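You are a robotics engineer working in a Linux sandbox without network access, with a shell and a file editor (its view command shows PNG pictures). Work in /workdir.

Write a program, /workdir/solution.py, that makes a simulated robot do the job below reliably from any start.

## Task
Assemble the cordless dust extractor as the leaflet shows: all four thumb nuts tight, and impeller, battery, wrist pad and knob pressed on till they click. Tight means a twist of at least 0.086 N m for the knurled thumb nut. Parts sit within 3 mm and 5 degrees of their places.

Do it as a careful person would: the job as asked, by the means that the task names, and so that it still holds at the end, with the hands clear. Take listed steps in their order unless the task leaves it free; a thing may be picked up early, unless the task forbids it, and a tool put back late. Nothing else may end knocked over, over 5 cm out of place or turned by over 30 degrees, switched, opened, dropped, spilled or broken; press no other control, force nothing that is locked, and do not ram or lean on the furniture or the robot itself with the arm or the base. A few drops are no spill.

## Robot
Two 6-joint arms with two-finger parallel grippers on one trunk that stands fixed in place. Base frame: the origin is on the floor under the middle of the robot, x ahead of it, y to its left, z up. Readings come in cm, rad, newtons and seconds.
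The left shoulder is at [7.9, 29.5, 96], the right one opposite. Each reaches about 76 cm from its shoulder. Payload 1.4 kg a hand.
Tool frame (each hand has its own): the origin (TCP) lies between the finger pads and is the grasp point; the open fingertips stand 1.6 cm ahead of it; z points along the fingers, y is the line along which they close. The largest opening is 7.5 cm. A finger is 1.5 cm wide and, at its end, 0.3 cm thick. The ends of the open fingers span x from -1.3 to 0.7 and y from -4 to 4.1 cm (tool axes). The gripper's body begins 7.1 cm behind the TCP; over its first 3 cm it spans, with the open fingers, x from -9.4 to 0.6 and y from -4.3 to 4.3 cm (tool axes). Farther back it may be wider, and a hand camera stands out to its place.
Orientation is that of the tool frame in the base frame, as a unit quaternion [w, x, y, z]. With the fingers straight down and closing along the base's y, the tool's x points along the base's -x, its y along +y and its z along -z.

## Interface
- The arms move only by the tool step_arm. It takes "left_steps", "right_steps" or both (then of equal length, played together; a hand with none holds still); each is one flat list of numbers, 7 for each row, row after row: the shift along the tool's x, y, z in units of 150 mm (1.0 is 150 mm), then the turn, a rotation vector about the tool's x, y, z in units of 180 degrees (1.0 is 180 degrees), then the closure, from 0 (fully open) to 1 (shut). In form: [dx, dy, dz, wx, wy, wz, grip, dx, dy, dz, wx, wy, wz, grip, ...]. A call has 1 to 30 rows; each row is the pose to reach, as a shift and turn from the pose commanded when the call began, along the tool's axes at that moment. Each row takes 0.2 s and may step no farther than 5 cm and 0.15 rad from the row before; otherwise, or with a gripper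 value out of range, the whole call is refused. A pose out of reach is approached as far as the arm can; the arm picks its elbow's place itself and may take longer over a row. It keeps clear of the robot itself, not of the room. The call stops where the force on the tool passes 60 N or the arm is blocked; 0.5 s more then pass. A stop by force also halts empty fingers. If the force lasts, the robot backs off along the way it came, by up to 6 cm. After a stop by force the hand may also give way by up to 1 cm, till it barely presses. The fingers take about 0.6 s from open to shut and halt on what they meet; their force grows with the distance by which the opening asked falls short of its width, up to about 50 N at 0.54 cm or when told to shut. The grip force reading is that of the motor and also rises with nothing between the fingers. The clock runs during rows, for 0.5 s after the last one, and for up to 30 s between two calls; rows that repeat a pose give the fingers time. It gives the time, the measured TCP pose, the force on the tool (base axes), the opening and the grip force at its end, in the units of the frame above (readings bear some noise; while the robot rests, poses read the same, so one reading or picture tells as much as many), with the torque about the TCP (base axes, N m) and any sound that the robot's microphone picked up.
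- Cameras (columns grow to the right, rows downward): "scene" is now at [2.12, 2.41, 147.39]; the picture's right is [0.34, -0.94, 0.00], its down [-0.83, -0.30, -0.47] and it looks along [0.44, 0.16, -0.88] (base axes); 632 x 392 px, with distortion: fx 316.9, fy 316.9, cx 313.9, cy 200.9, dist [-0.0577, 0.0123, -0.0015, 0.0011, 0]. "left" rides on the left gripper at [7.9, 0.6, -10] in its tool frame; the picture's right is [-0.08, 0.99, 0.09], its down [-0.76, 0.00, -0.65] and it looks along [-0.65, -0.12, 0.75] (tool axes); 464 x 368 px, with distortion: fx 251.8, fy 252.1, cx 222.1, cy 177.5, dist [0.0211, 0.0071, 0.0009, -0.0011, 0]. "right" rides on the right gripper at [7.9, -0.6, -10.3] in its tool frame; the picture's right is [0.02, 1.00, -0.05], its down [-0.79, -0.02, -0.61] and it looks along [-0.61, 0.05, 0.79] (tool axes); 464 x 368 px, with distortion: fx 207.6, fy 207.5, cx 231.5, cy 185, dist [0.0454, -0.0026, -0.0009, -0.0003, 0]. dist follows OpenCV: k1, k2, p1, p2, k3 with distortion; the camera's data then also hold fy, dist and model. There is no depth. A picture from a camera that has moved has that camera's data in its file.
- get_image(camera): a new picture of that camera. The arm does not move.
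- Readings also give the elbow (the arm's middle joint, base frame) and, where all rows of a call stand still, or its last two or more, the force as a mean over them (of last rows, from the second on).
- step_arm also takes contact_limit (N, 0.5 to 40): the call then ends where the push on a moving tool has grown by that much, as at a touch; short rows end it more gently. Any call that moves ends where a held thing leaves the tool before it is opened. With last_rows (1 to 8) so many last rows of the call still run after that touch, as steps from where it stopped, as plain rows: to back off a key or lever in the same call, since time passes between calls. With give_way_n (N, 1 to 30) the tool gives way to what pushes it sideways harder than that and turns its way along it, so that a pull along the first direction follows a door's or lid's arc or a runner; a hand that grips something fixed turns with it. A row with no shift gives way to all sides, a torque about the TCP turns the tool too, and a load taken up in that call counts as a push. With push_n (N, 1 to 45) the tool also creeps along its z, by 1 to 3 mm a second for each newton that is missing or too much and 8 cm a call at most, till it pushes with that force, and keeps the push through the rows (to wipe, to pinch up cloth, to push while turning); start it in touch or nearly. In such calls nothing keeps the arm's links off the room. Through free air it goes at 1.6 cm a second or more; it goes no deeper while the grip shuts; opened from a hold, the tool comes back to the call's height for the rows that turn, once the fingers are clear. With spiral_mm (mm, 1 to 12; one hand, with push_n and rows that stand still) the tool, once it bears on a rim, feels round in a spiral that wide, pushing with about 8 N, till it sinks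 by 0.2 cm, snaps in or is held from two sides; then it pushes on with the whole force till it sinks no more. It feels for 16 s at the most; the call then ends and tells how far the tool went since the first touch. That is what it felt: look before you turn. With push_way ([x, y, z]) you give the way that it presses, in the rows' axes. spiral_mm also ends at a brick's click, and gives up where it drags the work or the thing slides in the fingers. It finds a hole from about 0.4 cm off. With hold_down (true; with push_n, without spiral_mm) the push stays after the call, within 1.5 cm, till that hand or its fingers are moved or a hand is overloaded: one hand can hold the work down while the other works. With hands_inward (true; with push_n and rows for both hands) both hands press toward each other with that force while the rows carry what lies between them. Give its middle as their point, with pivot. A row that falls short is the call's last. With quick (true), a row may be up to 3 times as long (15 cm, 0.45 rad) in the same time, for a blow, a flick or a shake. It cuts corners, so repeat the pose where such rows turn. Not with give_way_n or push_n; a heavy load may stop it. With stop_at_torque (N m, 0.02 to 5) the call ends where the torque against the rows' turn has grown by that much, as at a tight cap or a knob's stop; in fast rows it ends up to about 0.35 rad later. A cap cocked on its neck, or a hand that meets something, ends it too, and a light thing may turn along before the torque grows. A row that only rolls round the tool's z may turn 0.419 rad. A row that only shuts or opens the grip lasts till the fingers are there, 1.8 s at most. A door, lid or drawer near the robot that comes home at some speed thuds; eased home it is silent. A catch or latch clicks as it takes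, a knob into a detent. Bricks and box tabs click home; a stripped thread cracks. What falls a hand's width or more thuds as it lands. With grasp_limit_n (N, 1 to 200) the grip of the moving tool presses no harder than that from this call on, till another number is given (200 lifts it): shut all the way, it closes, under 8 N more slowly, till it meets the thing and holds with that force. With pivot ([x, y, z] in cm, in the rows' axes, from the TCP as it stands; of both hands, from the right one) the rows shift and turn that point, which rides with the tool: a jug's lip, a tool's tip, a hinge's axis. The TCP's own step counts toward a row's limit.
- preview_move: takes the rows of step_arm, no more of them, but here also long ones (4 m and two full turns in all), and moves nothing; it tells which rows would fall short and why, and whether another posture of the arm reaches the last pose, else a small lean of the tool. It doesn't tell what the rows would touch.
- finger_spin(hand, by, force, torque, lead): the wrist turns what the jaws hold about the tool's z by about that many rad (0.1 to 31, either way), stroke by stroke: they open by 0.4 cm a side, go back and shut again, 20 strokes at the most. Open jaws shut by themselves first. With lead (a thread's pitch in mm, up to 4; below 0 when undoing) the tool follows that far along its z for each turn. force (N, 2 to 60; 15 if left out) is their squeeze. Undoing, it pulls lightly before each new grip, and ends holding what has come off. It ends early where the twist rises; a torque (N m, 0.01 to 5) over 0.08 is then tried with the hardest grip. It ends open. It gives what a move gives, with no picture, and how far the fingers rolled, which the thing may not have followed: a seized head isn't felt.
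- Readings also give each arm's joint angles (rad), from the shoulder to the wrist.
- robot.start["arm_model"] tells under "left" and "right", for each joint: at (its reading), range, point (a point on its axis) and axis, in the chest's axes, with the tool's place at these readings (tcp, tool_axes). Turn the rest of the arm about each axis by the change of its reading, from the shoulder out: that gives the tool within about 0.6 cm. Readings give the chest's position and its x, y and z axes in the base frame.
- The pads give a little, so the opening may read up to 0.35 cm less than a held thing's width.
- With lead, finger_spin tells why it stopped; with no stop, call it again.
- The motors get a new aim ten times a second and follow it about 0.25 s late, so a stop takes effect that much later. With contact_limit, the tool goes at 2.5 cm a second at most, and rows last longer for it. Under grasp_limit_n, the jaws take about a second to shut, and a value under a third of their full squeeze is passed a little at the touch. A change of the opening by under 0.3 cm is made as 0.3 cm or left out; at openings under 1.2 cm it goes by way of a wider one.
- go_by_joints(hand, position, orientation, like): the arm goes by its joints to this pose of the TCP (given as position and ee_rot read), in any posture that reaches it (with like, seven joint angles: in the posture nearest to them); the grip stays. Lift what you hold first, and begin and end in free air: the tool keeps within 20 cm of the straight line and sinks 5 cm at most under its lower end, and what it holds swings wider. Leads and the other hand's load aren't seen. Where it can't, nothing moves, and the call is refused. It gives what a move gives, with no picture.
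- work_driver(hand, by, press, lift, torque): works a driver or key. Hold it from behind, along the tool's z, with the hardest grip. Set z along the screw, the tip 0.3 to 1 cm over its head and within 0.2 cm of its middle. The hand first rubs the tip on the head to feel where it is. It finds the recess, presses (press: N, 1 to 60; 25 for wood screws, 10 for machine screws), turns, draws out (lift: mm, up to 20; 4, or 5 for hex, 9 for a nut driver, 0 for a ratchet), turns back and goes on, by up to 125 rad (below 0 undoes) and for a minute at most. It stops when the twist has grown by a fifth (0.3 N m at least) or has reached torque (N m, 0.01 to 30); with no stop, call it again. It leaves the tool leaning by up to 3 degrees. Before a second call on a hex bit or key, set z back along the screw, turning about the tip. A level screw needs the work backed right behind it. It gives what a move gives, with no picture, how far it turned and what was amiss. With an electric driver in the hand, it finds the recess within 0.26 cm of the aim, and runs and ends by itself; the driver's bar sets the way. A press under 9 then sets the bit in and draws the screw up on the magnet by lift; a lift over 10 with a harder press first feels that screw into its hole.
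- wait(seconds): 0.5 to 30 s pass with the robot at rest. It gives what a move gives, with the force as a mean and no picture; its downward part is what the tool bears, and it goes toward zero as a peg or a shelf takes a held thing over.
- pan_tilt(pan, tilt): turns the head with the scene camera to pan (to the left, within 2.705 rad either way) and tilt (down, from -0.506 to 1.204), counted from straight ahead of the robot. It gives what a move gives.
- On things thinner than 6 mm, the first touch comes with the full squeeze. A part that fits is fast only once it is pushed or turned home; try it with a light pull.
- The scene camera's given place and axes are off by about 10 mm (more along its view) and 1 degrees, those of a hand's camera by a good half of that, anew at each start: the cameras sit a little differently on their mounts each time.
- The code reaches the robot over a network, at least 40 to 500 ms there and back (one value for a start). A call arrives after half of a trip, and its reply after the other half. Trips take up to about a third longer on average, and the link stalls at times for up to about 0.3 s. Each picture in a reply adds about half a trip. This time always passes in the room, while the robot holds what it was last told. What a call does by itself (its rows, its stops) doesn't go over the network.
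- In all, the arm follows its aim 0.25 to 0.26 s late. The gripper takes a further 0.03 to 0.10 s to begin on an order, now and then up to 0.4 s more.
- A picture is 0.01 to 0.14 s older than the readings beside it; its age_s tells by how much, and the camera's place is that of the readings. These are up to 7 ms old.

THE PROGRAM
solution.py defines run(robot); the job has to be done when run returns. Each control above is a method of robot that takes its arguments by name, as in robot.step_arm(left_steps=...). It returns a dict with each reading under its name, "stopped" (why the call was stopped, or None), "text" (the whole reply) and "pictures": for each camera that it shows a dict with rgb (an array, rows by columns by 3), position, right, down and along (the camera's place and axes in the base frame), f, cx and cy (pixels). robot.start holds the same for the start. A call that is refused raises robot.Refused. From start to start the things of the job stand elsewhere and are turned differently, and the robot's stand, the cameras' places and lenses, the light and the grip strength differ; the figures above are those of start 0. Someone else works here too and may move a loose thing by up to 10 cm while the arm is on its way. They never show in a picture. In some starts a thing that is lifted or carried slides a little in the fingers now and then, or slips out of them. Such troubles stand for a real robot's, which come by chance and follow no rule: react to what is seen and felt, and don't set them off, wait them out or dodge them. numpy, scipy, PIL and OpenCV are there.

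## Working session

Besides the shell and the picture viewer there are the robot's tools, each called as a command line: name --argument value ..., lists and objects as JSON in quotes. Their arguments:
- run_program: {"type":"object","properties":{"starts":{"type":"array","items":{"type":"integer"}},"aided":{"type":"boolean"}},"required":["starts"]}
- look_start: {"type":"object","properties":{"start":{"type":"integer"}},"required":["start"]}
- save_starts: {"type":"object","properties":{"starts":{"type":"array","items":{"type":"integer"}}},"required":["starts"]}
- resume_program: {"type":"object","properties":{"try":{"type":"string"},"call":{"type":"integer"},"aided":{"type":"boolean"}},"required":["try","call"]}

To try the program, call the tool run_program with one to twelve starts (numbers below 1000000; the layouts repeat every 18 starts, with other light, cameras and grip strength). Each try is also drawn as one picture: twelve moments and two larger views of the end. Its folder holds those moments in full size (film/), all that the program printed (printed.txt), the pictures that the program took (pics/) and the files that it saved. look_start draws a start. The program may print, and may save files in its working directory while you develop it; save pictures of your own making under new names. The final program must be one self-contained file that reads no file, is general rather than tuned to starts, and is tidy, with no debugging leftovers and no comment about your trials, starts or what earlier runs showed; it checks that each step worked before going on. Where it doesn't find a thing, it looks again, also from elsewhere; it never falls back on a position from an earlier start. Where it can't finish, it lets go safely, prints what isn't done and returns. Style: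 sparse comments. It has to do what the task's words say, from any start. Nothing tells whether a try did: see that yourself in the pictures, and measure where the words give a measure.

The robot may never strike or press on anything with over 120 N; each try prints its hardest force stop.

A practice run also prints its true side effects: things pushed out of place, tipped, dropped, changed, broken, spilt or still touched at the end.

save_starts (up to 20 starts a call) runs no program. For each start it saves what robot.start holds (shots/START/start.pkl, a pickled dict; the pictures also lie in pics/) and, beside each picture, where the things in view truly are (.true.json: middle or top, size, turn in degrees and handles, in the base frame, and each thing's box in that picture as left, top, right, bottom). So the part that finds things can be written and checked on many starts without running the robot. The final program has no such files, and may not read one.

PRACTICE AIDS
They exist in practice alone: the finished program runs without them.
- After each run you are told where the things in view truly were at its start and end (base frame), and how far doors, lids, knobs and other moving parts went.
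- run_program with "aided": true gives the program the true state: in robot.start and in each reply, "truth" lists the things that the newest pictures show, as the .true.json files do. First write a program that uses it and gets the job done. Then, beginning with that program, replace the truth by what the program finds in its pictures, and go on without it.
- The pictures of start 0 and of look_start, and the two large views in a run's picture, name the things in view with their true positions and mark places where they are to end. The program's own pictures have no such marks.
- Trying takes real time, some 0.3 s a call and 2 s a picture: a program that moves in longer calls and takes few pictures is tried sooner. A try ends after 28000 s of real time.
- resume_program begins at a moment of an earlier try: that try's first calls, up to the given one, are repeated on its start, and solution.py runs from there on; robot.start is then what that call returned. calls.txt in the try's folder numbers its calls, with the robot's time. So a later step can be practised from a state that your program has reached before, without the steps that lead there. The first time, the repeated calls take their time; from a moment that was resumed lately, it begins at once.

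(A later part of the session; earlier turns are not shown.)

run_program --starts '[76,86,90,94,99,100,103,74,79,83]' --aided true

```text
start 76: the program ran to its end; ended at 1057 s after 565 calls; force stops 0; side effects: none; picture: runs/034_start76/film.png
truly, at the start (base frame, cm): extractor chassis middle [34.2, 5.1, 77.3], turned 89.0 degrees; rubber damper middle [40.6, 39.7, 74.8], turned -140.0 degrees; rubber damper middle [37.0, 41.1, 73.9], turned 75.0 degrees; rubber damper middle [19.3, 18.6, 73.9], turned 134.0 degrees; rubber damper middle [19.5, 14.1, 73.9], turned 136.0 degrees; fan frame middle [41.9, 19.5, 75.5], turned 168.0 degrees; extractor hood middle [43.9, 31.3, 78.5], turned 87.0 degrees; pleated filter middle [44.9, -12.7, 75.4], turned -74.0 degrees; top grille middle [41.7, -30.0, 75.3], turned 89.0 degrees; fan impeller middle [29.2, 23.4, 75.9], turned 67.0 degrees; knurled thumb nut middle [22.7, -9.4, 74.9], turned -133.0 degrees; knurled thumb nut middle [20.5, -36.7, 74.9], turned 82.0 degrees; knurled thumb nut middle [28.0, -27.4, 74.9], turned -20.0 degrees; knurled thumb nut middle [20.9, -33.4, 74.9], turned 106.0 degrees; battery pack middle [22.9, 35.9, 75.2], turned -65.0 degrees; wrist pad middle [29.9, -33.9, 76.0], turned 51.0 degrees
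truly, at the end (base frame, cm): extractor chassis middle [34.0, 5.3, 77.3], turned 89.0 degrees; rubber damper middle [34.9, 1.7, 76.7], turned -60.0 degrees; rubber damper middle [34.9, 8.9, 76.7], turned -141.0 degrees; fan frame middle [31.3, 5.3, 78.4], turned 180.0 degrees; extractor hood middle [44.9, 31.2, 78.5], turned 91.0 degrees; pleated filter middle [45.0, -12.8, 75.4], turned -74.0 degrees; top grille middle [41.8, -30.1, 75.3], turned 89.0 degrees; fan impeller middle [31.3, 5.3, 79.3], turned 21.0 degrees; knurled thumb nut middle [34.9, 1.7, 80.7], turned 77.0 degrees; knurled thumb nut middle [35.0, 8.9, 80.7], turned 78.0 degrees; knurled thumb nut middle [27.8, 8.9, 80.7], turned -9.0 degrees; knurled thumb nut middle [27.8, 1.8, 80.7], turned -30.0 degrees; wrist pad middle [40.2, 3.2, 77.4], turned -91.0 degrees; speed knob middle [18.9, -17.5, 74.1], turned -32.0 degrees; pink t-shirt middle [61.6, -41.0, 77.8], its own corners (two of the hem, then the upper outer ends) [[52.2, -41.7, 73.7], [62.6, -39.2, 73.5], [53.3, -53.8, 74.6], [54.8, -35.0, 73.5]], the middle of its top edge [72.5, -44.4, 73.9], 12% lying open

start 86: the program ran to its end; ended at 1128 s after 635 calls; force stops 0; side effects: none; picture: runs/034_start86/film.png
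truly, at the start (base frame, cm): extractor chassis middle [47.7, 4.2, 77.5], turned -85.0 degrees; rubber damper middle [30.5, 27.0, 74.1], turned -65.0 degrees; rubber damper middle [35.0, 34.8, 75.0], turned -161.0 degrees; rubber damper middle [32.9, -1.1, 75.0], turned -61.0 degrees; rubber damper middle [38.1, 15.4, 75.0], turned 168.0 degrees; fan frame middle [55.1, 19.5, 75.8], turned 111.0 degrees; extractor hood middle [53.2, 40.1, 78.7], turned -57.0 degrees; pleated filter middle [50.9, -14.3, 75.6], turned 28.0 degrees; top grille middle [51.6, -30.6, 75.6], turned 78.0 degrees; fan impeller middle [44.5, 18.3, 76.1], turned 128.0 degrees; knurled thumb nut middle [32.2, -12.3, 75.2], turned -51.0 degrees; knurled thumb nut middle [29.9, 13.8, 74.5], turned 91.0 degrees; knurled thumb nut middle [33.1, -28.9, 75.2], turned -67.0 degrees; knurled thumb nut middle [43.8, -19.5, 75.2], turned 139.0 degrees; battery pack middle [40.9, 29.4, 75.5], turned -124.0 degrees; wrist pad middle [40.3, -30.2, 76.3], turned 74.0 degrees
truly, at the end (base frame, cm): extractor chassis middle [43.2, 1.2, 77.5], turned -93.0 degrees; rubber damper middle [42.1, -2.3, 76.9], turned 153.0 degrees; rubber damper middle [42.4, 4.8, 76.9], turned -69.0 degrees; fan frame middle [45.7, 1.1, 78.7], turned 87.0 degrees; extractor hood middle [53.2, 40.1, 78.7], turned -57.0 degrees; pleated filter middle [50.9, -14.3, 75.6], turned 28.0 degrees; top grille middle [51.6, -30.7, 75.6], turned 78.0 degrees; fan impeller middle [45.7, 1.1, 79.5], turned 115.0 degrees; knurled thumb nut middle [49.2, -2.7, 81.0], turned -138.0 degrees; knurled thumb nut middle [42.0, -2.3, 81.0], turned -66.0 degrees; knurled thumb nut middle [49.6, 4.4, 81.0], turned -87.0 degrees; knurled thumb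 nut middle [42.4, 4.8, 81.0], turned 58.0 degrees; battery pack middle [37.2, 3.6, 76.9], turned 87.0 degrees; wrist pad middle [37.1, 3.6, 77.7], turned 86.0 degrees; speed knob middle [61.0, -34.7, 74.4], turned -6.0 degrees

start 90: the program ran to its end; ended at 841 s after 407 calls; force stops 0; side effects: none; picture: runs/034_start90/film.png
truly, at the start (base frame, cm): extractor chassis middle [50.2, 4.1, 78.0], turned -92.0 degrees; rubber damper middle [50.7, 29.8, 75.5], turned 84.0 degrees; rubber damper middle [31.0, 25.0, 74.6], turned -59.0 degrees; rubber damper middle [43.3, -9.0, 75.5], turned 15.0 degrees; rubber damper middle [34.7, -5.7, 74.6], turned -88.0 degrees; fan frame middle [57.2, 20.5, 76.2], turned -74.0 degrees; extractor hood middle [48.1, 43.0, 79.1], turned 150.0 degrees; pleated filter middle [58.2, -13.2, 76.1], turned 130.0 degrees; top grille middle [59.0, -27.9, 76.0], turned 100.0 degrees; fan impeller middle [47.4, 19.0, 76.6], turned 89.0 degrees; knurled thumb nut middle [34.4, -2.8, 75.0], turned -76.0 degrees; knurled thumb nut middle [48.8, -34.9, 75.6], turned 55.0 degrees; knurled thumb nut middle [43.7, -17.9, 75.6], turned 1.0 degrees; knurled thumb nut middle [44.3, -29.6, 75.6], turned 130.0 degrees; battery pack middle [30.8, 32.4, 75.0], turned 108.0 degrees; wrist pad middle [35.2, -22.5, 76.4], turned 79.0 degrees
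truly, at the end (base frame, cm): extractor chassis middle [43.3, 2.2, 78.0], turned -103.0 degrees; rubber damper middle [43.1, 5.9, 77.4], turned 25.0 degrees; fan frame middle [45.9, 1.6, 79.1], turned -104.0 degrees; extractor hood middle [48.1, 43.1, 79.1], turned 150.0 degrees; pleated filter middle [58.1, -13.2, 76.1], turned 130.0 degrees; top grille middle [58.9, -27.9, 76.0], turned 100.0 degrees; fan impeller middle [45.9, 1.6, 80.0], turned 39.0 degrees; knurled thumb nut middle [33.4, -3.4, 75.0], turned -72.0 degrees; knurled thumb nut middle [43.2, 5.9, 81.4], turned 27.0 degrees; knurled thumb nut middle [48.5, -2.7, 81.4], turned -71.0 degrees; knurled thumb nut middle [57.4, -2.3, 75.6], turned 147.0 degrees; battery pack middle [30.8, 32.4, 75.0], turned 108.0 degrees; wrist pad middle [35.0, -22.5, 76.4], turned 80.0 degrees; speed knob middle [47.3, -8.5, 75.7], turned -123.0 degrees
failed 8 the tipped thumb nut cannot be got at

start 94: the program ran to its end; ended at 1189 s after 621 calls; force stops 0; side effects: none; picture: runs/034_start94/film.png
truly, at the start (base frame, cm): extractor chassis middle [34.2, 5.1, 77.3], turned 89.0 degrees; rubber damper middle [40.6, 39.7, 74.8], turned -140.0 degrees; rubber damper middle [37.0, 41.1, 73.9], turned 75.0 degrees; rubber damper middle [19.3, 18.6, 73.9], turned 134.0 degrees; rubber damper middle [19.5, 14.1, 73.9], turned 136.0 degrees; fan frame middle [41.9, 19.5, 75.5], turned 168.0 degrees; extractor hood middle [43.9, 31.3, 78.5], turned 87.0 degrees; pleated filter middle [44.9, -12.7, 75.4], turned -74.0 degrees; top grille middle [41.7, -30.0, 75.3], turned 89.0 degrees; fan impeller middle [29.2, 23.4, 75.9], turned 67.0 degrees; knurled thumb nut middle [22.7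, -9.4, 74.9], turned -133.0 degrees; knurled thumb nut middle [20.5, -36.7, 74.9], turned 82.0 degrees; knurled thumb nut middle [28.0, -27.4, 74.9], turned -20.0 degrees; knurled thumb nut middle [20.9, -33.4, 74.9], turned 106.0 degrees; battery pack middle [22.9, 35.9, 75.2], turned -65.0 degrees; wrist pad middle [29.9, -33.9, 76.0], turned 51.0 degrees
truly, at the end (base frame, cm): extractor chassis middle [33.5, 5.0, 77.3], turned 92.0 degrees; rubber damper middle [34.6, 1.5, 76.7], turned 2.0 degrees; rubber damper middle [34.3, 8.6, 76.7], turned -168.0 degrees; fan frame middle [30.9, 4.9, 78.4], turned -178.0 degrees; extractor hood middle [43.9, 31.3, 78.5], turned 87.0 degrees; pleated filter middle [45.0, -12.7, 75.4], turned -74.0 degrees; top grille middle [41.7, -30.0, 75.3], turned 89.0 degrees; fan impeller middle [30.9, 4.9, 79.3], turned 55.0 degrees; knurled thumb nut middle [34.6, 1.5, 80.7], turned 80.0 degrees; knurled thumb nut middle [27.4, 1.2, 80.7], turned 77.0 degrees; knurled thumb nut middle [27.2, 8.4, 80.7], turned -14.0 degrees; knurled thumb nut middle [34.3, 8.6, 80.7], turned 117.0 degrees; wrist pad middle [39.7, 3.2, 77.4], turned -88.0 degrees; speed knob middle [18.9, -17.5, 74.1], turned -32.0 degrees; pink t-shirt middle [61.6, -41.0, 77.8], its own corners (two of the hem, then the upper outer ends) [[52.2, -41.7, 73.7], [62.6, -39.2, 73.5], [53.3, -53.8, 74.6], [54.8, -35.0, 73.5]], the middle of its top edge [72.5, -44.4, 73.9], 12% lying open

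start 99: the program ran to its end; ended at 1062 s after 455 calls; force stops 0; side effects: none; picture: runs/034_start99/film.png
truly, at the start (base frame, cm): extractor chassis middle [39.8, 0.8, 78.0], turned -94.0 degrees; rubber damper middle [29.7, 40.1, 75.6], turned 137.0 degrees; rubber damper middle [32.4, 29.0, 75.6], turned -86.0 degrees; rubber damper middle [26.5, -5.2, 75.6], turned -4.0 degrees; rubber damper middle [28.1, 18.0, 75.6], turned -101.0 degrees; fan frame middle [47.3, 18.0, 76.3], turned 81.0 degrees; extractor hood middle [48.2, 33.3, 79.3], turned -165.0 degrees; pleated filter middle [43.3, -15.2, 76.2], turned -143.0 degrees; top grille middle [43.7, -31.7, 76.1], turned 92.0 degrees; fan impeller middle [36.3, 13.5, 76.6], turned 148.0 degrees; knurled thumb nut middle [22.5, 4.3, 75.0], turned 87.0 degrees; knurled thumb nut middle [23.7, -34.8, 75.7], turned -64.0 degrees; knurled thumb nut middle [30.6, -19.1, 75.7], turned 55.0 degrees; battery pack middle [22.5, 37.4, 75.1], turned 59.0 degrees; wrist pad middle [30.4, -26.3, 76.8], turned -7.0 degrees; speed knob middle [33.3, -11.4, 75.8], turned -69.0 degrees
truly, at the end (base frame, cm): extractor chassis middle [39.7, 0.8, 78.0], turned -94.0 degrees; rubber damper middle [46.1, 3.9, 77.5], turned -100.0 degrees; rubber damper middle [39.0, 4.5, 77.5], turned 33.0 degrees; rubber damper middle [45.5, -3.2, 77.5], turned -132.0 degrees; fan frame middle [42.2, 0.7, 79.2], turned 85.0 degrees; extractor hood middle [48.2, 33.3, 79.3], turned -165.0 degrees; pleated filter middle [43.3, -15.2, 76.2], turned -143.0 degrees; top grille middle [43.7, -31.7, 76.1], turned 92.0 degrees; fan impeller middle [42.2, 0.7, 80.0], turned 150.0 degrees; knurled thumb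 nut middle [46.1, 3.9, 81.5], turned 108.0 degrees; knurled thumb nut middle [45.5, -3.2, 81.5], turned -69.0 degrees; knurled thumb nut middle [39.0, 4.5, 81.5], turned -30.0 degrees; battery pack middle [22.5, 37.4, 75.1], turned 59.0 degrees; wrist pad middle [30.4, -26.3, 76.8], turned -7.0 degrees; speed knob middle [33.3, -11.4, 75.8], turned -69.0 degrees; pink t-shirt middle [60.9, -43.0, 78.5], its own corners (two of the hem, then the upper outer ends) [[51.5, -43.1, 74.5], [62.0, -41.3, 74.3], [52.0, -55.3, 75.4], [54.5, -36.6, 74.3]], the middle of its top edge [71.7, -47.0, 74.6], 12% lying open
failed 9 the thumb nut cannot be got at

start 100: the program ran to its end; ended at 888 s after 560 calls; force stops 0; side effects: none; picture: runs/034_start100/film.png
truly, at the start (base frame, cm): extractor chassis middle [54.9, 3.3, 77.2], turned -85.0 degrees; rubber damper middle [44.9, 37.4, 74.7], turned 45.0 degrees; rubber damper middle [49.3, 37.7, 74.7], turned 21.0 degrees; rubber damper middle [37.2, 13.2, 73.8], turned -140.0 degrees; rubber damper middle [37.2, 8.1, 73.8], turned -48.0 degrees; fan frame middle [62.4, 18.5, 75.4], turned 62.0 degrees; extractor hood middle [58.7, 35.7, 78.4], turned 79.0 degrees; pleated filter middle [61.6, -14.1, 75.3], turned 165.0 degrees; top grille middle [63.8, -29.0, 75.2], turned 91.0 degrees; fan impeller middle [51.2, 19.6, 75.8], turned -55.0 degrees; knurled thumb nut middle [42.3, -15.7, 74.8], turned -62.0 degrees; knurled thumb nut middle [53.0, -8.8, 74.8], turned 87.0 degrees; knurled thumb nut middle [37.6, -18.9, 73.9], turned 43.0 degrees; knurled thumb nut middle [53.5, -23.0, 74.8], turned -29.0 degrees; battery pack middle [47.2, 29.0, 75.1], turned 123.0 degrees; wrist pad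 middle [49.0, -28.3, 75.9], turned -112.0 degrees
truly, at the end (base frame, cm): extractor chassis middle [49.6, 4.9, 77.2], turned -85.0 degrees; rubber damper middle [48.4, 8.4, 76.6], turned 0.0 degrees; rubber damper middle [55.5, 8.9, 76.6], turned -46.0 degrees; fan frame middle [52.2, 5.1, 78.3], turned 4.0 degrees; extractor hood middle [58.7, 35.7, 78.4], turned 79.0 degrees; pleated filter middle [61.6, -14.1, 75.3], turned 165.0 degrees; top grille middle [63.7, -29.0, 75.2], turned 91.0 degrees; fan impeller middle [52.2, 5.1, 79.1], turned -61.0 degrees; knurled thumb nut middle [48.3, 8.4, 80.6], turned -103.0 degrees; knurled thumb nut middle [55.4, 9.0, 80.6], turned 30.0 degrees; knurled thumb nut middle [56.0, 1.8, 80.6], turned 25.0 degrees; knurled thumb nut middle [48.9, 1.3, 80.6], turned 11.0 degrees; battery pack middle [43.2, 6.4, 76.5], turned 95.0 degrees; wrist pad middle [43.2, 6.4, 77.3], turned -85.0 degrees; speed knob middle [42.6, -7.1, 74.9], turned -76.0 degrees

start 103: the program ran to its end; ended at 1119 s after 632 calls; force stops 1, the hardest at 150 N; side effects: none; picture: runs/034_start103/film.png
truly, at the start (base frame, cm): extractor chassis middle [33.5, 13.0, 77.4], turned -83.0 degrees; rubber damper middle [27.0, 46.7, 75.0], turned -141.0 degrees; rubber damper middle [20.1, 40.7, 75.0], turned -12.0 degrees; rubber damper middle [20.6, 11.8, 75.0], turned -155.0 degrees; rubber damper middle [18.7, 30.6, 75.0], turned -161.0 degrees; fan frame middle [39.8, 31.0, 75.7], turned -144.0 degrees; extractor hood middle [36.9, 43.2, 78.7], turned 105.0 degrees; pleated filter middle [40.9, -1.9, 75.6], turned -129.0 degrees; top grille middle [44.9, -17.9, 75.5], turned -89.0 degrees; fan impeller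 middle [29.3, 29.1, 76.0], turned 102.0 degrees; knurled thumb nut middle [30.0, -1.3, 75.1], turned -12.0 degrees; knurled thumb nut middle [16.9, 6.4, 74.4], turned 92.0 degrees; knurled thumb nut middle [25.5, -15.2, 75.1], turned -30.0 degrees; knurled thumb nut middle [23.3, -10.0, 75.1], turned 159.0 degrees; battery pack middle [35.8, 54.2, 75.1], turned -149.0 degrees; wrist pad middle [32.8, -16.9, 76.2], turned 99.0 degrees
truly, at the end (base frame, cm): extractor chassis middle [33.4, 12.6, 77.4], turned -82.0 degrees; rubber damper middle [31.8, 16.0, 76.9], turned 30.0 degrees; rubber damper middle [33.0, 9.0, 76.9], turned 9.0 degrees; fan frame middle [35.9, 13.1, 78.6], turned -172.0 degrees; extractor hood middle [36.9, 43.3, 78.7], turned 105.0 degrees; pleated filter middle [41.0, -1.9, 75.6], turned -129.0 degrees; top grille middle [45.0, -17.9, 75.5], turned -89.0 degrees; fan impeller middle [35.9, 13.1, 79.4], turned 112.0 degrees; knurled thumb nut middle [31.9, 16.0, 80.9], turned -85.0 degrees; knurled thumb nut middle [32.9, 9.0, 80.9], turned -108.0 degrees; knurled thumb nut middle [38.9, 17.1, 80.9], turned -89.0 degrees; knurled thumb nut middle [40.0, 10.0, 80.9], turned 109.0 degrees; battery pack middle [27.0, 13.7, 76.8], turned 98.0 degrees; wrist pad middle [26.9, 13.7, 77.6], turned 98.0 degrees; speed knob middle [34.1, -25.7, 75.2], turned 83.0 degrees; extractor lesson board middle [33.1, 12.9, 74.3], turned -83.0 degrees

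start 74: the program ran to its end; ended at 805 s after 506 calls; force stops 0; side effects: none; picture: runs/034_start74/film.png
truly, at the start (base frame, cm): extractor chassis middle [52.1, 1.0, 78.3], turned -45.0 degrees; rubber damper middle [33.6, 23.8, 75.8], turned -62.0 degrees; rubber damper middle [34.7, 20.4, 75.8], turned -115.0 degrees; rubber damper middle [37.4, 10.2, 75.8], turned -63.0 degrees; rubber damper middle [31.5, 6.5, 74.9], turned 127.0 degrees; fan frame middle [52.3, 21.2, 76.6], turned 6.0 degrees; extractor hood middle [41.8, 34.1, 79.5], turned 33.0 degrees; pleated filter middle [68.0, -5.0, 76.4], turned 152.0 degrees; top grille middle [79.3, -16.4, 76.4], turned 32.0 degrees; fan impeller middle [45.2, 11.6, 76.9], turned 77.0 degrees; knurled thumb nut middle [66.4, -30.1, 76.0], turned -147.0 degrees; knurled thumb nut middle [71.1, -30.5, 76.0], turned 43.0 degrees; knurled thumb nut middle [53.2, -22.5, 75.1], turned 62.0 degrees; knurled thumb nut middle [60.9, -30.6, 75.1], turned -90.0 degrees; battery pack middle [25.2, 11.8, 75.9], turned 166.0 degrees; wrist pad middle [63.2, -19.2, 77.1], turned -5.0 degrees
truly, at the end (base frame, cm): extractor chassis middle [50.7, 0.0, 78.3], turned -46.0 degrees; rubber damper middle [52.7, 6.9, 77.7], turned -101.0 degrees; rubber damper middle [47.5, 1.9, 77.7], turned -34.0 degrees; fan frame middle [52.5, 1.8, 79.5], turned -46.0 degrees; extractor hood middle [41.8, 34.1, 79.5], turned 33.0 degrees; pleated filter middle [68.0, -5.0, 76.4], turned 152.0 degrees; top grille middle [79.3, -16.4, 76.4], turned 32.0 degrees; fan impeller middle [52.5, 1.8, 80.3], turned 72.0 degrees; knurled thumb nut middle [57.6, 1.7, 81.8], turned -150.0 degrees; knurled thumb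 nut middle [52.5, -3.2, 81.8], turned -2.0 degrees; knurled thumb nut middle [47.5, 1.9, 81.8], turned -12.0 degrees; knurled thumb nut middle [52.7, 6.9, 81.8], turned -111.0 degrees; wrist pad middle [44.8, -2.8, 78.5], turned 134.0 degrees; speed knob middle [37.1, 4.4, 76.1], turned -64.0 degrees

start 79: the program ran to its end; ended at 883 s after 515 calls; force stops 0; side effects: none; picture: runs/034_start79/film.png
truly, at the start (base frame, cm): extractor chassis middle [52.5, -7.3, 77.7], turned 84.0 degrees; rubber damper middle [38.2, 26.8, 75.2], turned -147.0 degrees; rubber damper middle [36.6, 23.1, 75.2], turned 157.0 degrees; rubber damper middle [39.6, -0.5, 75.2], turned 73.0 degrees; rubber damper middle [33.8, 4.1, 74.3], turned 4.0 degrees; fan frame middle [58.9, 9.0, 76.0], turned -172.0 degrees; extractor hood middle [56.6, 27.1, 78.9], turned 57.0 degrees; pleated filter middle [54.2, -24.3, 75.8], turned 63.0 degrees; top grille middle [54.3, -40.2, 75.8], turned 85.0 degrees; fan impeller middle [48.1, 8.6, 76.3], turned -130.0 degrees; knurled thumb nut middle [35.9, -8.5, 75.4], turned -20.0 degrees; knurled thumb nut middle [36.7, -12.5, 75.4], turned 49.0 degrees; knurled thumb nut middle [45.3, -28.4, 75.4], turned 107.0 degrees; knurled thumb nut middle [38.6, -39.9, 75.4], turned 36.0 degrees; battery pack middle [47.0, 21.1, 75.7], turned 143.0 degrees; wrist pad middle [42.7, -36.8, 76.5], turned 107.0 degrees
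truly, at the end (base frame, cm): extractor chassis middle [43.9, -5.7, 77.7], turned 89.0 degrees; rubber damper middle [44.9, -2.2, 77.1], turned 138.0 degrees; rubber damper middle [44.8, -9.3, 77.1], turned 54.0 degrees; fan frame middle [41.2, -5.7, 78.9], turned 179.0 degrees; extractor hood middle [56.6, 27.1, 78.9], turned 57.0 degrees; pleated filter middle [54.2, -24.3, 75.8], turned 63.0 degrees; top grille middle [54.3, -40.2, 75.8], turned 85.0 degrees; fan impeller middle [41.2, -5.7, 79.7], turned -155.0 degrees; knurled thumb nut middle [44.8, -9.3, 81.2], turned -116.0 degrees; knurled thumb nut middle [37.7, -2.1, 81.2], turned -61.0 degrees; knurled thumb nut middle [37.6, -9.2, 81.2], turned -6.0 degrees; knurled thumb nut middle [44.9, -2.2, 81.2], turned -48.0 degrees; wrist pad middle [50.0, -7.8, 77.9], turned 90.0 degrees; speed knob middle [35.7, -45.6, 75.5], turned 90.0 degrees

start 83: the program ran to its end; ended at 843 s after 448 calls; force stops 0; side effects: none; picture: runs/034_start83/film.png
truly, at the start (base frame, cm): extractor chassis middle [40.1, -0.9, 78.8], turned -83.0 degrees; rubber damper middle [32.2, 27.8, 76.3], turned 2.0 degrees; rubber damper middle [27.5, 21.8, 76.3], turned 65.0 degrees; rubber damper middle [35.2, 12.4, 76.3], turned -125.0 degrees; rubber damper middle [34.7, 18.5, 76.3], turned 135.0 degrees; fan frame middle [49.9, 16.3, 77.0], turned -72.0 degrees; extractor hood middle [47.9, 35.6, 80.0], turned -5.0 degrees; pleated filter middle [50.4, -15.6, 76.9], turned 52.0 degrees; top grille middle [47.3, -30.9, 76.8], turned -85.0 degrees; fan impeller middle [26.7, 0.7, 77.4], turned -160.0 degrees; knurled thumb nut middle [36.1, -16.3, 76.4], turned -64.0 degrees; knurled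 thumb nut middle [26.7, -8.6, 76.4], turned -27.0 degrees; knurled thumb nut middle [37.2, -19.7, 76.4], turned -66.0 degrees; knurled thumb nut middle [24.8, -36.1, 75.5], turned -35.0 degrees; battery pack middle [33.0, 35.4, 76.7], turned -24.0 degrees; wrist pad middle [35.3, -31.7, 77.5], turned 102.0 degrees
truly, at the end (base frame, cm): extractor chassis middle [40.1, -0.8, 78.8], turned -83.0 degrees; rubber damper middle [39.6, -4.4, 78.2], turned -62.0 degrees; rubber damper middle [38.7, 2.6, 78.2], turned -139.0 degrees; rubber damper middle [45.8, 3.5, 78.2], turned 116.0 degrees; fan frame middle [42.7, -0.5, 79.9], turned -83.0 degrees; extractor hood middle [47.9, 35.6, 80.0], turned -5.0 degrees; pleated filter middle [50.4, -15.6, 76.9], turned 52.0 degrees; top grille middle [47.3, -30.9, 76.8], turned -85.0 degrees; fan impeller middle [42.7, -0.5, 80.7], turned -132.0 degrees; knurled thumb nut middle [45.8, 3.5, 82.2], turned -143.0 degrees; knurled thumb nut middle [38.7, 2.6, 82.2], turned -111.0 degrees; knurled thumb nut middle [46.7, -3.6, 82.2], turned 143.0 degrees; knurled thumb nut middle [39.6, -4.5, 82.2], turned -120.0 degrees; battery pack middle [33.7, 0.4, 78.2], turned -82.0 degrees; wrist pad middle [33.7, 0.4, 78.9], turned -82.0 degrees; speed knob middle [27.5, -15.6, 76.5], turned 27.0 degrees
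```

```bash
cd /workdir; dev/sm 034; grep -h -B3 PULL runs/034_*/out.txt | grep -E "started|PULL" | sed 's/ mm//g; s/|[^]]*]/]/; s/TRUE//' | awk '$2=="started"{t=$3;next}{printf "%s z%s sh%s off%s Z%s %s; ", t,$6,$8,$9,$12,$NF}'; echo; grep -h "over " runs/034_*/out.txt | awk '$2=="over"{print $4}' | sort -n | tail -5 | xargs; grep -h ledge runs/034_*/out.txt | sed 's/ mm.*/]/' | awk '{$1="";$2="";printf "%s", $0}'
```

```text
74 (2) |0@75 R30d L20.|1@156 L25.|2@193 R25.|3@243 L35 [254damper not where was] seek R30.|4@325 L30.|5@391 L30.|6@430 R25 lu5.|7@494 R35 lu7.|8@547 R30 lu6. lu6.|9@645 R40.|10@694 R6.|11@737 R30. END@804 real 1654
76 (4) |0@82 L5.|1@138 L20.|2@200 R20 > L10.|3@314 L20 lu9 [446 hand not come to rest over aim] L25 > R16.|4@572 L10.|5@619 L20.|6@680 R15.|7@739 R20 lu5.|8@799 R10 lu5.|9@862 R15 lu5..|10@916 L5.|11@964 R10 > L29. END@1056 real 2170
79 (7) |0@78 R20.|1@153 R25dd L25 lu5.|2@227 L25.|3@258 R20.|4@307 L30.|5@354 L25.|6@398 R15 lu7.|7@479 R15 > R15dd L15.|8@601 R15 lu5.|9@659 R30 lu5.|10@711 L30 [725 battery not where was] seek L35.|11@777 R35 > L34. END@882 real 1910
83 (11) |0@90 L15.|1@149 L15.|2@201 L15.|3@244 R30.|4@290 L20.|5@347 L20.|6@409 seek L15 lu5.|7@501 R20 lu6.|8@583 L25.|9@651 R5 lu5.|10@717 L20.|11@771 R30. END@842 real 1744
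86 (14) |0@85 L25ddd L15.|1@182 R20dd L20.|2@270 L20.|3@309 L25 lu5. lu6.. lu5. lu6...|4@540 L25.|5@583 L20.|6@632 R20.|7@695 R20 lu5.|8@763 R25 lu6.|9@827 su L5 > seek su L40 > seek L20 lu5.|10@999 L20.|11@1055 R30. END@1127 real 2094
90 (0) |0@91 L20ddd L15.|1@186 L30dd L20.|2@258 R20.|3@320 L30. lu5.|4@403 L25.|5@450 L20.|6@505 R25.|7@573 R30 lu7. askew [675 thumb nut not sit in place] seek R20.|8@780 [780 tipped thumb nut cannot be got at] [800 tipped thumb nut cannot be got at] [800 tipped thumb nut cannot be got at] [800 tipped thumb nut cannot be got at] [800 tipped thumb nut cannot be got at] [800 tipped thumb nut cannot be got at] FAILED
94 (4) |0@78 seek L5 [116damper not where was] seek L10.|1@168 L20.|2@218 R20 > L15.|3@317 L20 lu9 [445 hand not come to rest over aim] L25 > R15.|4@572 L10.|5@641 L10.|6@685 seek R15 lu6.|7@764 R20.|8@818 R10 [828 thumb nut lies other way up] R15 lu5.|9@887 su R35 [922 thumb nut lies other way up] R10 [937 thumb nut lies other way up] su R35 [981 thumb nut lies other way up] R10 lu6.|10@1049 L5.|11@1099 R10 > L30. END@1188 real 2441
99 (9) |0@102 L15...|1@211 L20.|2@272 L15..|3@359 R25.|4@420 L20.|5@479 L15.|6@542 R15 lu8.|7@663 R15.|8@738 [738 thumb nut cannot be got at] su R10 > seek su R40 > seek L20 lu6.|9@970 [970 thumb nut cannot be got at] [998 thumb nut cannot be got at] [998 thumb nut cannot be got at] [998 thumb nut cannot be got at] [998 thumb nut cannot be got at] [998 thumb nut cannot be got at] FAILED
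100 (10) |0@71 L25.|1@128 L30.|2@167 L30.|3@200 L35.|4@244 L30 [264 stopped in row 4 (left hand): held thing l] seek L30 [288 fingers missed fan frame] L35 [310 fingers missed fan frame] L30.|5@365 L30.|6@427 R20 > L30ddddd R30.|7@554 L30 lu5.|8@625 L30 lu5.|9@698 su R40 [710 thumb nut lies other way up] R30 lu5.|10@763 L25 [783 stopped in row 4 (left hand): held thing l] seek L5.|11@831 R30. END@888 real 1861
103 (13) |0@78 L10...|1@165 L15.|2@213 L20 [222damper not where was] seek L20.|3@276 L25 > L14.|4@380 L10.|5@434 L10.|6@478 L10.|7@528 L15 lu5.|8@577 L20.|9@619 su R35 > seek su R40 > seek su R35 lu9 [812 hand not come to rest over aim] su R35 > seek R20 lu5.|10@941 L13. [1002 stopped in row 1 (left hand): force on too] askew R21.|11@1068 R30. END@1119 real 2396
0.84 z1.6 sh0.84 off0.02 Z-0.0 [0]; 0.96 z2.0 sh0.72 off0.05 Z-0.0 [0]; 1.32 z1.8 sh0.7 off0.06 Z-0.0 [0]; 1.44 z4.0 sh0.78 off0.05 Z1.0 [1]; 1.92 z1.0 sh0.82 off0.04 Z-1.0 [0]; 1.8 z1.5 sh0.8 off0.05 Z-1.0 [0]; 1.8 z1.0 sh0.78 off0.08 Z-0.0 [0]; 1.8 z-0.1 sh0.83 off0.08 Z-0.0 [0]; 1.56 z1.3 sh0.7 off0.05 Z-0.0 [0]; 0.6 z2.0 sh0.77 off0.09 Z1.0 [0]; 0.84 z2.5 sh0.62 off0.1 Z1.0 [0]; 1.32 z1.7 sh0.71 off0.05 Z-0.0 [0]; 1.92 z0.2 sh0.88 off0.06 Z-0.0 [0]; 1.92 z0.6 sh0.78 off0.05 Z-0.0 [0]; 0.96 z0.5 sh0.86 off0.04 Z-0.0 [0]; 1.92 z1.5 sh0.84 off0.06 Z-0.0 [0]; 1.92 z1.4 sh0.82 off0.03 Z-0.0 [0]; 1.92 z1.0 sh0.81 off0.08 Z-0.0 [0]; 1.44 z1.1 sh0.75 off0.09 Z-0.0 [0]; 1.92 z0.6 sh0.79 off0.04 Z-0.0 [0]; 1.8 z-0.0 sh0.81 off0.05 Z-0.0 [0]; 1.8 z0.3 sh0.75 off0.09 Z-0.0 [0]; 0.84 z0.6 sh0.83 off0.05 Z-0.0 [0]; 1.68 z0.9 sh0.79 off0.08 Z-0.0 [0]; 1.56 z1.9 sh0.79 off0.04 Z-0.0 [0]; 1.08 z1.2 sh0.74 off0.06 Z-0.0 [0]; 1.56 z0.2 sh0.85 off0.04 Z-0.0 [0]; 1.08 z1.2 sh0.74 off0.06 Z-0.0 [0]; 1.08 z6.9 sh0.81 off0.05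 Z6.0 [2]; 1.8 z2.4 sh0.73 off0.11 Z-0.0 [0]; 1.92 z0.4 sh0.78 off0.08 Z-0.0 [0]; 1.92 z0.3 sh0.77 off0.07 Z-0.0 [0]; 0.96 z0.7 sh0.84 off0.1 Z-0.0 [0]; 1.92 z1.2 sh0.85 off0.05 Z-1.0 [0]; 1.92 z0.8 sh0.78 off0.05 Z-1.0 [0]; 1.92 z0.4 sh0.79 off0.08 Z-1.0 [0]; 
0.95 0.98 1.59 3.66 4.45
  0.82 [1.6 -2.3 1.0]  0.82 [-1.0 0.1 -0.1]  0.82 [1.6 -1.5 2.8]  0.38 [-0.6 -1.2 -1.4]  0.82 [0.2 -0.1 1.2]  0.82 [2.8 -0.1 2.4]  0.82 [0.2 -0.3 4.1]  0.8 [0.6 -0.1 1.6]  0.42 [0.2 0.1 1.9]  0.81 [-1.3 -1.0 -0.3]  0.79 [-0.3 -0.1 0.8]  0.82 [-1.4 -0.5 6.5]  0.8 [2.7 -3.4 1.8]  0.81 [-0.7 0.1 -0.4]  0.82 [1.2 -1.4 4.4]  0.81 [-0.2 -0.1 1.1]  0.78 [-0.1 -0.3 0.4]
```

```bash
cd /workdir; W=260 dev/lg 034_start103 941 1012 'PICK|TROUBLE|gripped|PECK|press|CONFIRM|askew|TIPS'; dev/rp 034_start103 975 1008; dev/track 034_start103 battery 941 1070 0.1 79; grep -h "passed its limit" runs/0*/out.txt | grep '!!' | cut -c1-120; grep -l "passed its limit" runs/0*/out.txt
```

```text
 941.2 CONFIRM 157 nut (0.84, 97, 0.06, 0.1) TRUE(-0.6 0.4 0 y-27 t0)
 941.2 PICK battery left (37.21 54.26 74.01 | -5.2 11.7 y29.3) pitch 13.33 0.0
 961.3 gripped 3.66 26.0 [0.0 0 0.0 | 0 0 0.0]
 986.0 PECK 0 height 1.05 [0.5 -0.6 10.5 | 0.1 -0.4 0.2] TRUE(2.4 0.7 9.0 y180 t2)
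 989.9 press 20 1.64 [0, 0, 20] 
 994.0 press 33 1.58 [0, 0, 33] 
 998.6 press 44 1.24 [0, 0, 44] ['TRUE(1.3 -0.2 0 y180 t9)']
1002.7 TROUBLE stopped in row 1 (left hand): the force on the tool passed its limit at 150 N (the readings are from after the stop); the commanded pose is now the measured one
975.8 a-m 0 0 1 -13 13 0 F -1 1 0 w 3.66 25.6 (28.16 14.13 79.21 | 1.8 -6.7 y-67.1) 
977.4 a-m 0 0 0 14 15 0 F 0 -1 -1 w 3.66 25.7 (28.16 14.13 79.21 | 1.8 -6.7 y-67.1) 
979.0 a-m -2 0 0 14 11 0 F -1 1 -1 w 3.66 25.7 (28.17 14.24 79.22 | 1.9 -6.4 y-64.3) 
980.9 a-m 3 0 -1 -9 -8 0 F -1 0 0 w 3.66 25.8 (28.20 14.02 79.19 | 1.8 -7.0 y-67.4) 
982.5 a-m -3 0 1 13 14 0 F 0 -1 -1 w 3.66 26.2 (28.15 14.13 79.22 | 1.8 -6.7 y-67.4) 
984.3 a-m -2 25 -2 2 3 0 F -1 1 2 w 3.66 25.1 (27.99 14.22 78.99 | 1.4 -6.4 y-72.5) 
986.0 a-m -8 57 24 -51 2 -16 F -2 1 16 w 3.66 26.0 (28.01 14.25 78.88 | 1.3 -6.5 y-74.8) 
987.3 a-m -7 57 24 -51 2 -14 F -2 2 16 w 3.63 54.2 (28.02 14.26 78.87 | 1.2 -6.5 y-74.9) 
989.9 a-m -5 57 24 -51 6 -12 F -5 3 19 w 3.63 54.3 (28.02 14.26 78.86 | 1.1 -6.6 y-77.3) 
994.0 a-m -2 55 24 -49 11 -7 F -5 4 17 w 3.63 54.0 (28.02 14.26 78.80 | 0.9 -6.9 y-81.4) 
998.6 a-m 4 47 17 -35 22 2 F -3 2 16 w 3.63 54.5 (27.99 14.32 78.46 | 0.5 -7.3 y-87.7) 
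1001.8 a-m 0 26 5 -26 33 0 F 2 0 54 w 3.63 54.2 (27.36 14.60 77.76 | -0.9 -6.9 y-111.2) 
1002.7 a-m -4 -6 -6 23 -21 -2 F 0 0 9 w 4.51 0.1 (27.64 14.64 77.53 | 0.2 -6.6 y-92.5) 
1003.7 a-m 0 2 0 0 0 0 F -2 -1 10 w 4.51 0.1 (27.63 14.64 77.52 | 0.2 -6.6 y-92.7) 
1004.9 a-m -1 2 1 -13 11 -1 F -2 0 8 w 5.33 0.1 (27.35 14.68 77.57 | -0.5 -6.5 y-105.1) 
1006.5 a-m 5 -40 -30 24 14 -5 F -1 0 -3 w 5.33 0.0 (27.14 15.03 82.58 | -1.5 -6.6 y-122.0) 
1007.3 a-m -2 -2 0 -3 -1 -2 F -1 0 0 w 5.33 0.1 (27.08 15.08 82.58 | -1.6 -6.4 y-124.8) 
979 161 put battery [27.3, 14.1, 78.0] y 97.0 t 2
982 162 put battery [27.3, 13.9, 78.0] y 97.0 t 2
986 163 put battery [27.2, 14.0, 77.8] y 97.0 t 2
999 164 put battery [27.2, 14.1, 77.4] y 97.0 t 9
1012 165 put battery [27.1, 14.3, 77.3] y 97.0 t 8
1045 170 put battery [27.0, 13.9, 78.9] y 96.0 t 2
1056 171 put battery [27.0, 13.9, 78.2] y 98.0 t 1
1060 172 put battery [26.9, 13.7, 77.4] y 98.0 t 1
1068 173 put battery [27.0, 13.7, 76.8] y 98.0 t 0
  88.8   !! left stopped in row 3 (left hand): the force on the tool passed its limit at 60 N (the readings are from aft
2284.2   !! left stopped in row 2 (left hand): the force on the tool passed its limit at 82 N (the readings are from aft
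 335.1   !! left stopped in row 6 (left hand): the force on the tool passed its limit at 60 N (the readings are from aft
1002.7   !! left stopped in row 1 (left hand): the force on the tool passed its limit at 150 N (the readings are from af
runs/015_start6/out.txt
runs/018_start11/out.txt
runs/033_start81/out.txt
runs/034_start103/out.txt
```

```bash
cd /workdir; for f in runs/0[123]*/out.txt; do awk -v f=$(basename $(dirname $f)) '/STEP 10 /{on=1;s=f;n=0} /STEP 11 |FINAL/{if(on&&n)print s; on=0} on&&/PICK/{s=s" P"int($(NF-1))} on&&/PECK/{n++; x=$0; sub(/.*TRUE/,"",x); s=s" h"$5 $6" "$7 x} on&&/press/{s=s" "$3} on&&/TIPS/{s=s" tips"}' $f; done | sed 's/ mm y[-0-9]*//g; s/_start/:/' | tail -42; dev/rp 018_start11 2275 2285; W=100 dev/lg 018_start11 2240 2285 | tail -5
```

```text
018:11 P0 hheight0.88 [-0.5(-0.2 -0.4 8.0 t0) 6 12 18 24 30 P0 P0 P0
018:6 P0 hheight0.52 [1.1(0.4 0.0 5.0 t0) 6 12 18
019:1 P35 hheight0.58 [0.3(-0.8 0.4 5.0 t0) 6 12
019:13 P12 hheight0.44 [-1.0(0.1 -0.8 3.0 t0) 6
019:16 P15 P15 P20 P15 P35 hheight0.91 [0.5(1.2 0.5 8.0 t0) 6 12 18 24
019:3 P14 P24 hheight0.52 [-0.2(-0.1 0.4 7.0 t0) 6 12 18
022:36 P15 P4 hheight0.94 [-0.6(0.6 -0.3 8.0 t1) 6 12 18 24
022:39 P20 P10 P29 hheight0.75 [-0.1(-1.0 1.0 7.0 t2) 6 12 18 24 30
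022:41 P10 P29 hheight0.91 [0.2(0.5 -0.5 8.0 t1) 6 12 18 24 30
022:42 P24 P30 hheight0.59 [0.9(-0.6 0.5 6.0 t0) 6 12 18
022:43 P25 P30 hheight0.89 [-0.7(-0.7 0.5 9.0 t1) 6 12 18 24 30
022:44 P24 hheight0.9 [0.1(-0.5 -0.4 8.0 t1) 6 12 18 24
022:46 P29 P14 P14 hheight0.88 [-0.0(-0.4 0.5 7.0 t2) 6 12 18 24
022:50 P25 P9 hheight0.68 [-0.3(-1.0 0.7 5.0 t0) 6
022:52 P20 P19 hheight0.85 [1.3(-0.8 -0.8 8.0 t0) 6 12 18 24 30
023:36 P20 P4 h0.9[-0.9 -0.9(-0.0 -0.6 8.0 t1) 6 12 18
023:37 P25 P24 P29 h0.84[-1.8 -0.7(0.4 -0.9 8.0 t0) 6 12 18 24 30
023:39 P25 P35 h0.79[0.1 0.2(1.1 -0.3 8.0 t1) 6 12 18 24
023:40 P0 h0.91[0.9 0.4(0.1 0.6 8.0 t1) 6 12 18 24
023:45 P5 h0.94[-1.3 -0.6(0.3 -0.5 8.0 t1) 6 12 18 24 30
023:46 P29 h0.93[-0.0 -0.0(-0.4 0.5 8.0 t0) 6 12 18 24 30
023:52 P25 P19 h0.9[-0.0 0.2(0.4 -0.4 9.0 t0) 6 12 18 24 30
029:55 P30 h0.58[0.9 -0.2(0.2 -0.1 5.0 t1) 20
029:56 P15 P7 h0.96[0.1 -0.8(0.5 -0.9 9.0 t0) 20 33
029:59 P10 h0.8[1.6 -0.3(0.4 -0.3 8.0 t1) 20 33
029:66 P8 P21 h0.87[0.5 -0.4(-0.9 -0.4 8.0 t1) 20
033:72 P4 h0.9[-1.2 0.1(-0.6 0.5 8.0 t1) 20 33
033:78 P15 P14 h1.04[-0.4 0.3(-2.9 -0.4 9.0 t2) 20 33 44 54 tips 20 33 44 P33 h0.69[1.2 0.7(-0.9 0.6 6.0 t0) 20
033:82 P25 h0.62[-0.3 -0.3(-0.8 0.4 5.0 t0) 20
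033:85 P22 h0.6[-0.9 -0.4(0.6 0.5 5.0 t0) 20
033:86 P20 h0.91[-0.3 -0.1(0.1 0.6 8.0 t0) 20
033:88 P30 h0.88[0.2 0.6(0.4 -0.3 9.0 t0) 20 33
034:100 P25 P4 h0.86[-1.2 0.0(-0.5 -0.4 7.0 t1) 20 33
034:103 P13 h1.05[0.5 -0.6(2.4 0.7 9.0 t2) 20 33 44 P21 h0.73[1.6 -0.0(-0.9 0.5 5.0 t1) 20
034:74 P5 h0.95[0.7 -0.2(-0.1 -0.6 8.0 t0) 20
034:76 P5 h0.85[1.0 -0.1(0.0 -0.0 8.0 t1) 20 33
034:79 P30 P35 h0.66[0.4 0.4(0.1 0.6 8.0 t0) 20
034:83 P20 h0.86[-1.3 0.3(1.3 -0.2 7.0 t0) 20
034:86 P20 h0.91[-0.5 0.4(0.2 0.9 8.0 t0) 20
034:94 P5 h0.9[-0.1 -0.2(0.9 0.3 8.0 t1) 20 33
2275.1 a-m 5 45 22 -42 -17 12 F -2 2 9 w 3.65 48.4 (31.55 1.81 80.88 | 3.2 -14.5 y-77.2) 
2276.8 a-m 5 66 35 -23 -17 14 F 2 1 15 w 3.65 49.9 (31.50 1.85 80.58 | 3.1 -14.4 y-77.8) 
2278.4 a-m 4 90 50 -13 -19 12 F 1 3 20 w 3.65 49.0 (31.42 1.89 80.47 | 3.0 -14.3 y-78.6) 
2280.1 a-m 5 112 66 -2 -19 12 F 0 2 24 w 3.65 49.3 (31.38 1.93 80.30 | 2.8 -14.2 y-79.3) 
2281.7 a-m 4 129 76 6 -20 12 F -1 2 28 w 3.65 48.8 (31.11 2.22 79.81 | 2.2 -13.5 y-83.4) 
2283.3 a-m 5 138 86 18 -18 13 F 1 2 32 w 3.65 50.1 (31.08 2.25 79.19 | 2.1 -13.3 y-84.4) snap
2284.2 a-m 1 3 3 9 -1 -2 F 0 0 7 w 4.53 0.1 (31.31 2.00 79.31 | 2.6 -13.9 y-81.1) 
2281.7 press 24 0.09 [-0.8, 2.4, 28.5]
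2283.3 !! left None {'heard': 'snap'}
2283.3 press 30 -0.53 [1.3, 1.7, 32.0]
2284.2 !! left stopped in row 2 (left hand): the force on the tool passed its limit at 82 N (the rea
2284.2 TROUBLE stopped in row 2 (left hand): the force on the tool passed its limit at 82 N (the rea
```

```bash
cd /workdir && wc -l src/*.py && cat dev/build.sh && cat dev/only.py && ls
```

```text
   100 src/a_geom.py
   290 src/b_vision.py
   216 src/c_parts.py
   145 src/d_kin.py
   230 src/e_arm.py
   186 src/f_room.py
   318 src/g_eyes.py
   431 src/h_hands.py
   441 src/i_job.py
    14 src/z_main.py
  2371 total
#!/bin/bash
# usage: build.sh [experiment.py]   (dev build)   |  build.sh final
cd /workdir
if [ "$1" = final ]; then cat src/[a-z]_*.py | grep -v '#dev$' > solution.py
else cat src/[a-z]_*.py dev/hooks.py "$@" > solution.py; fi
python3 -c "exec(open('/workdir/solution.py').read())" && wc -l solution.py
DEV["loose nuts"] = 1; LIMIT = 6000; ONLY = range(12)
dev
pics
runs
shots
snaps
solution.py
src
start0
v
```

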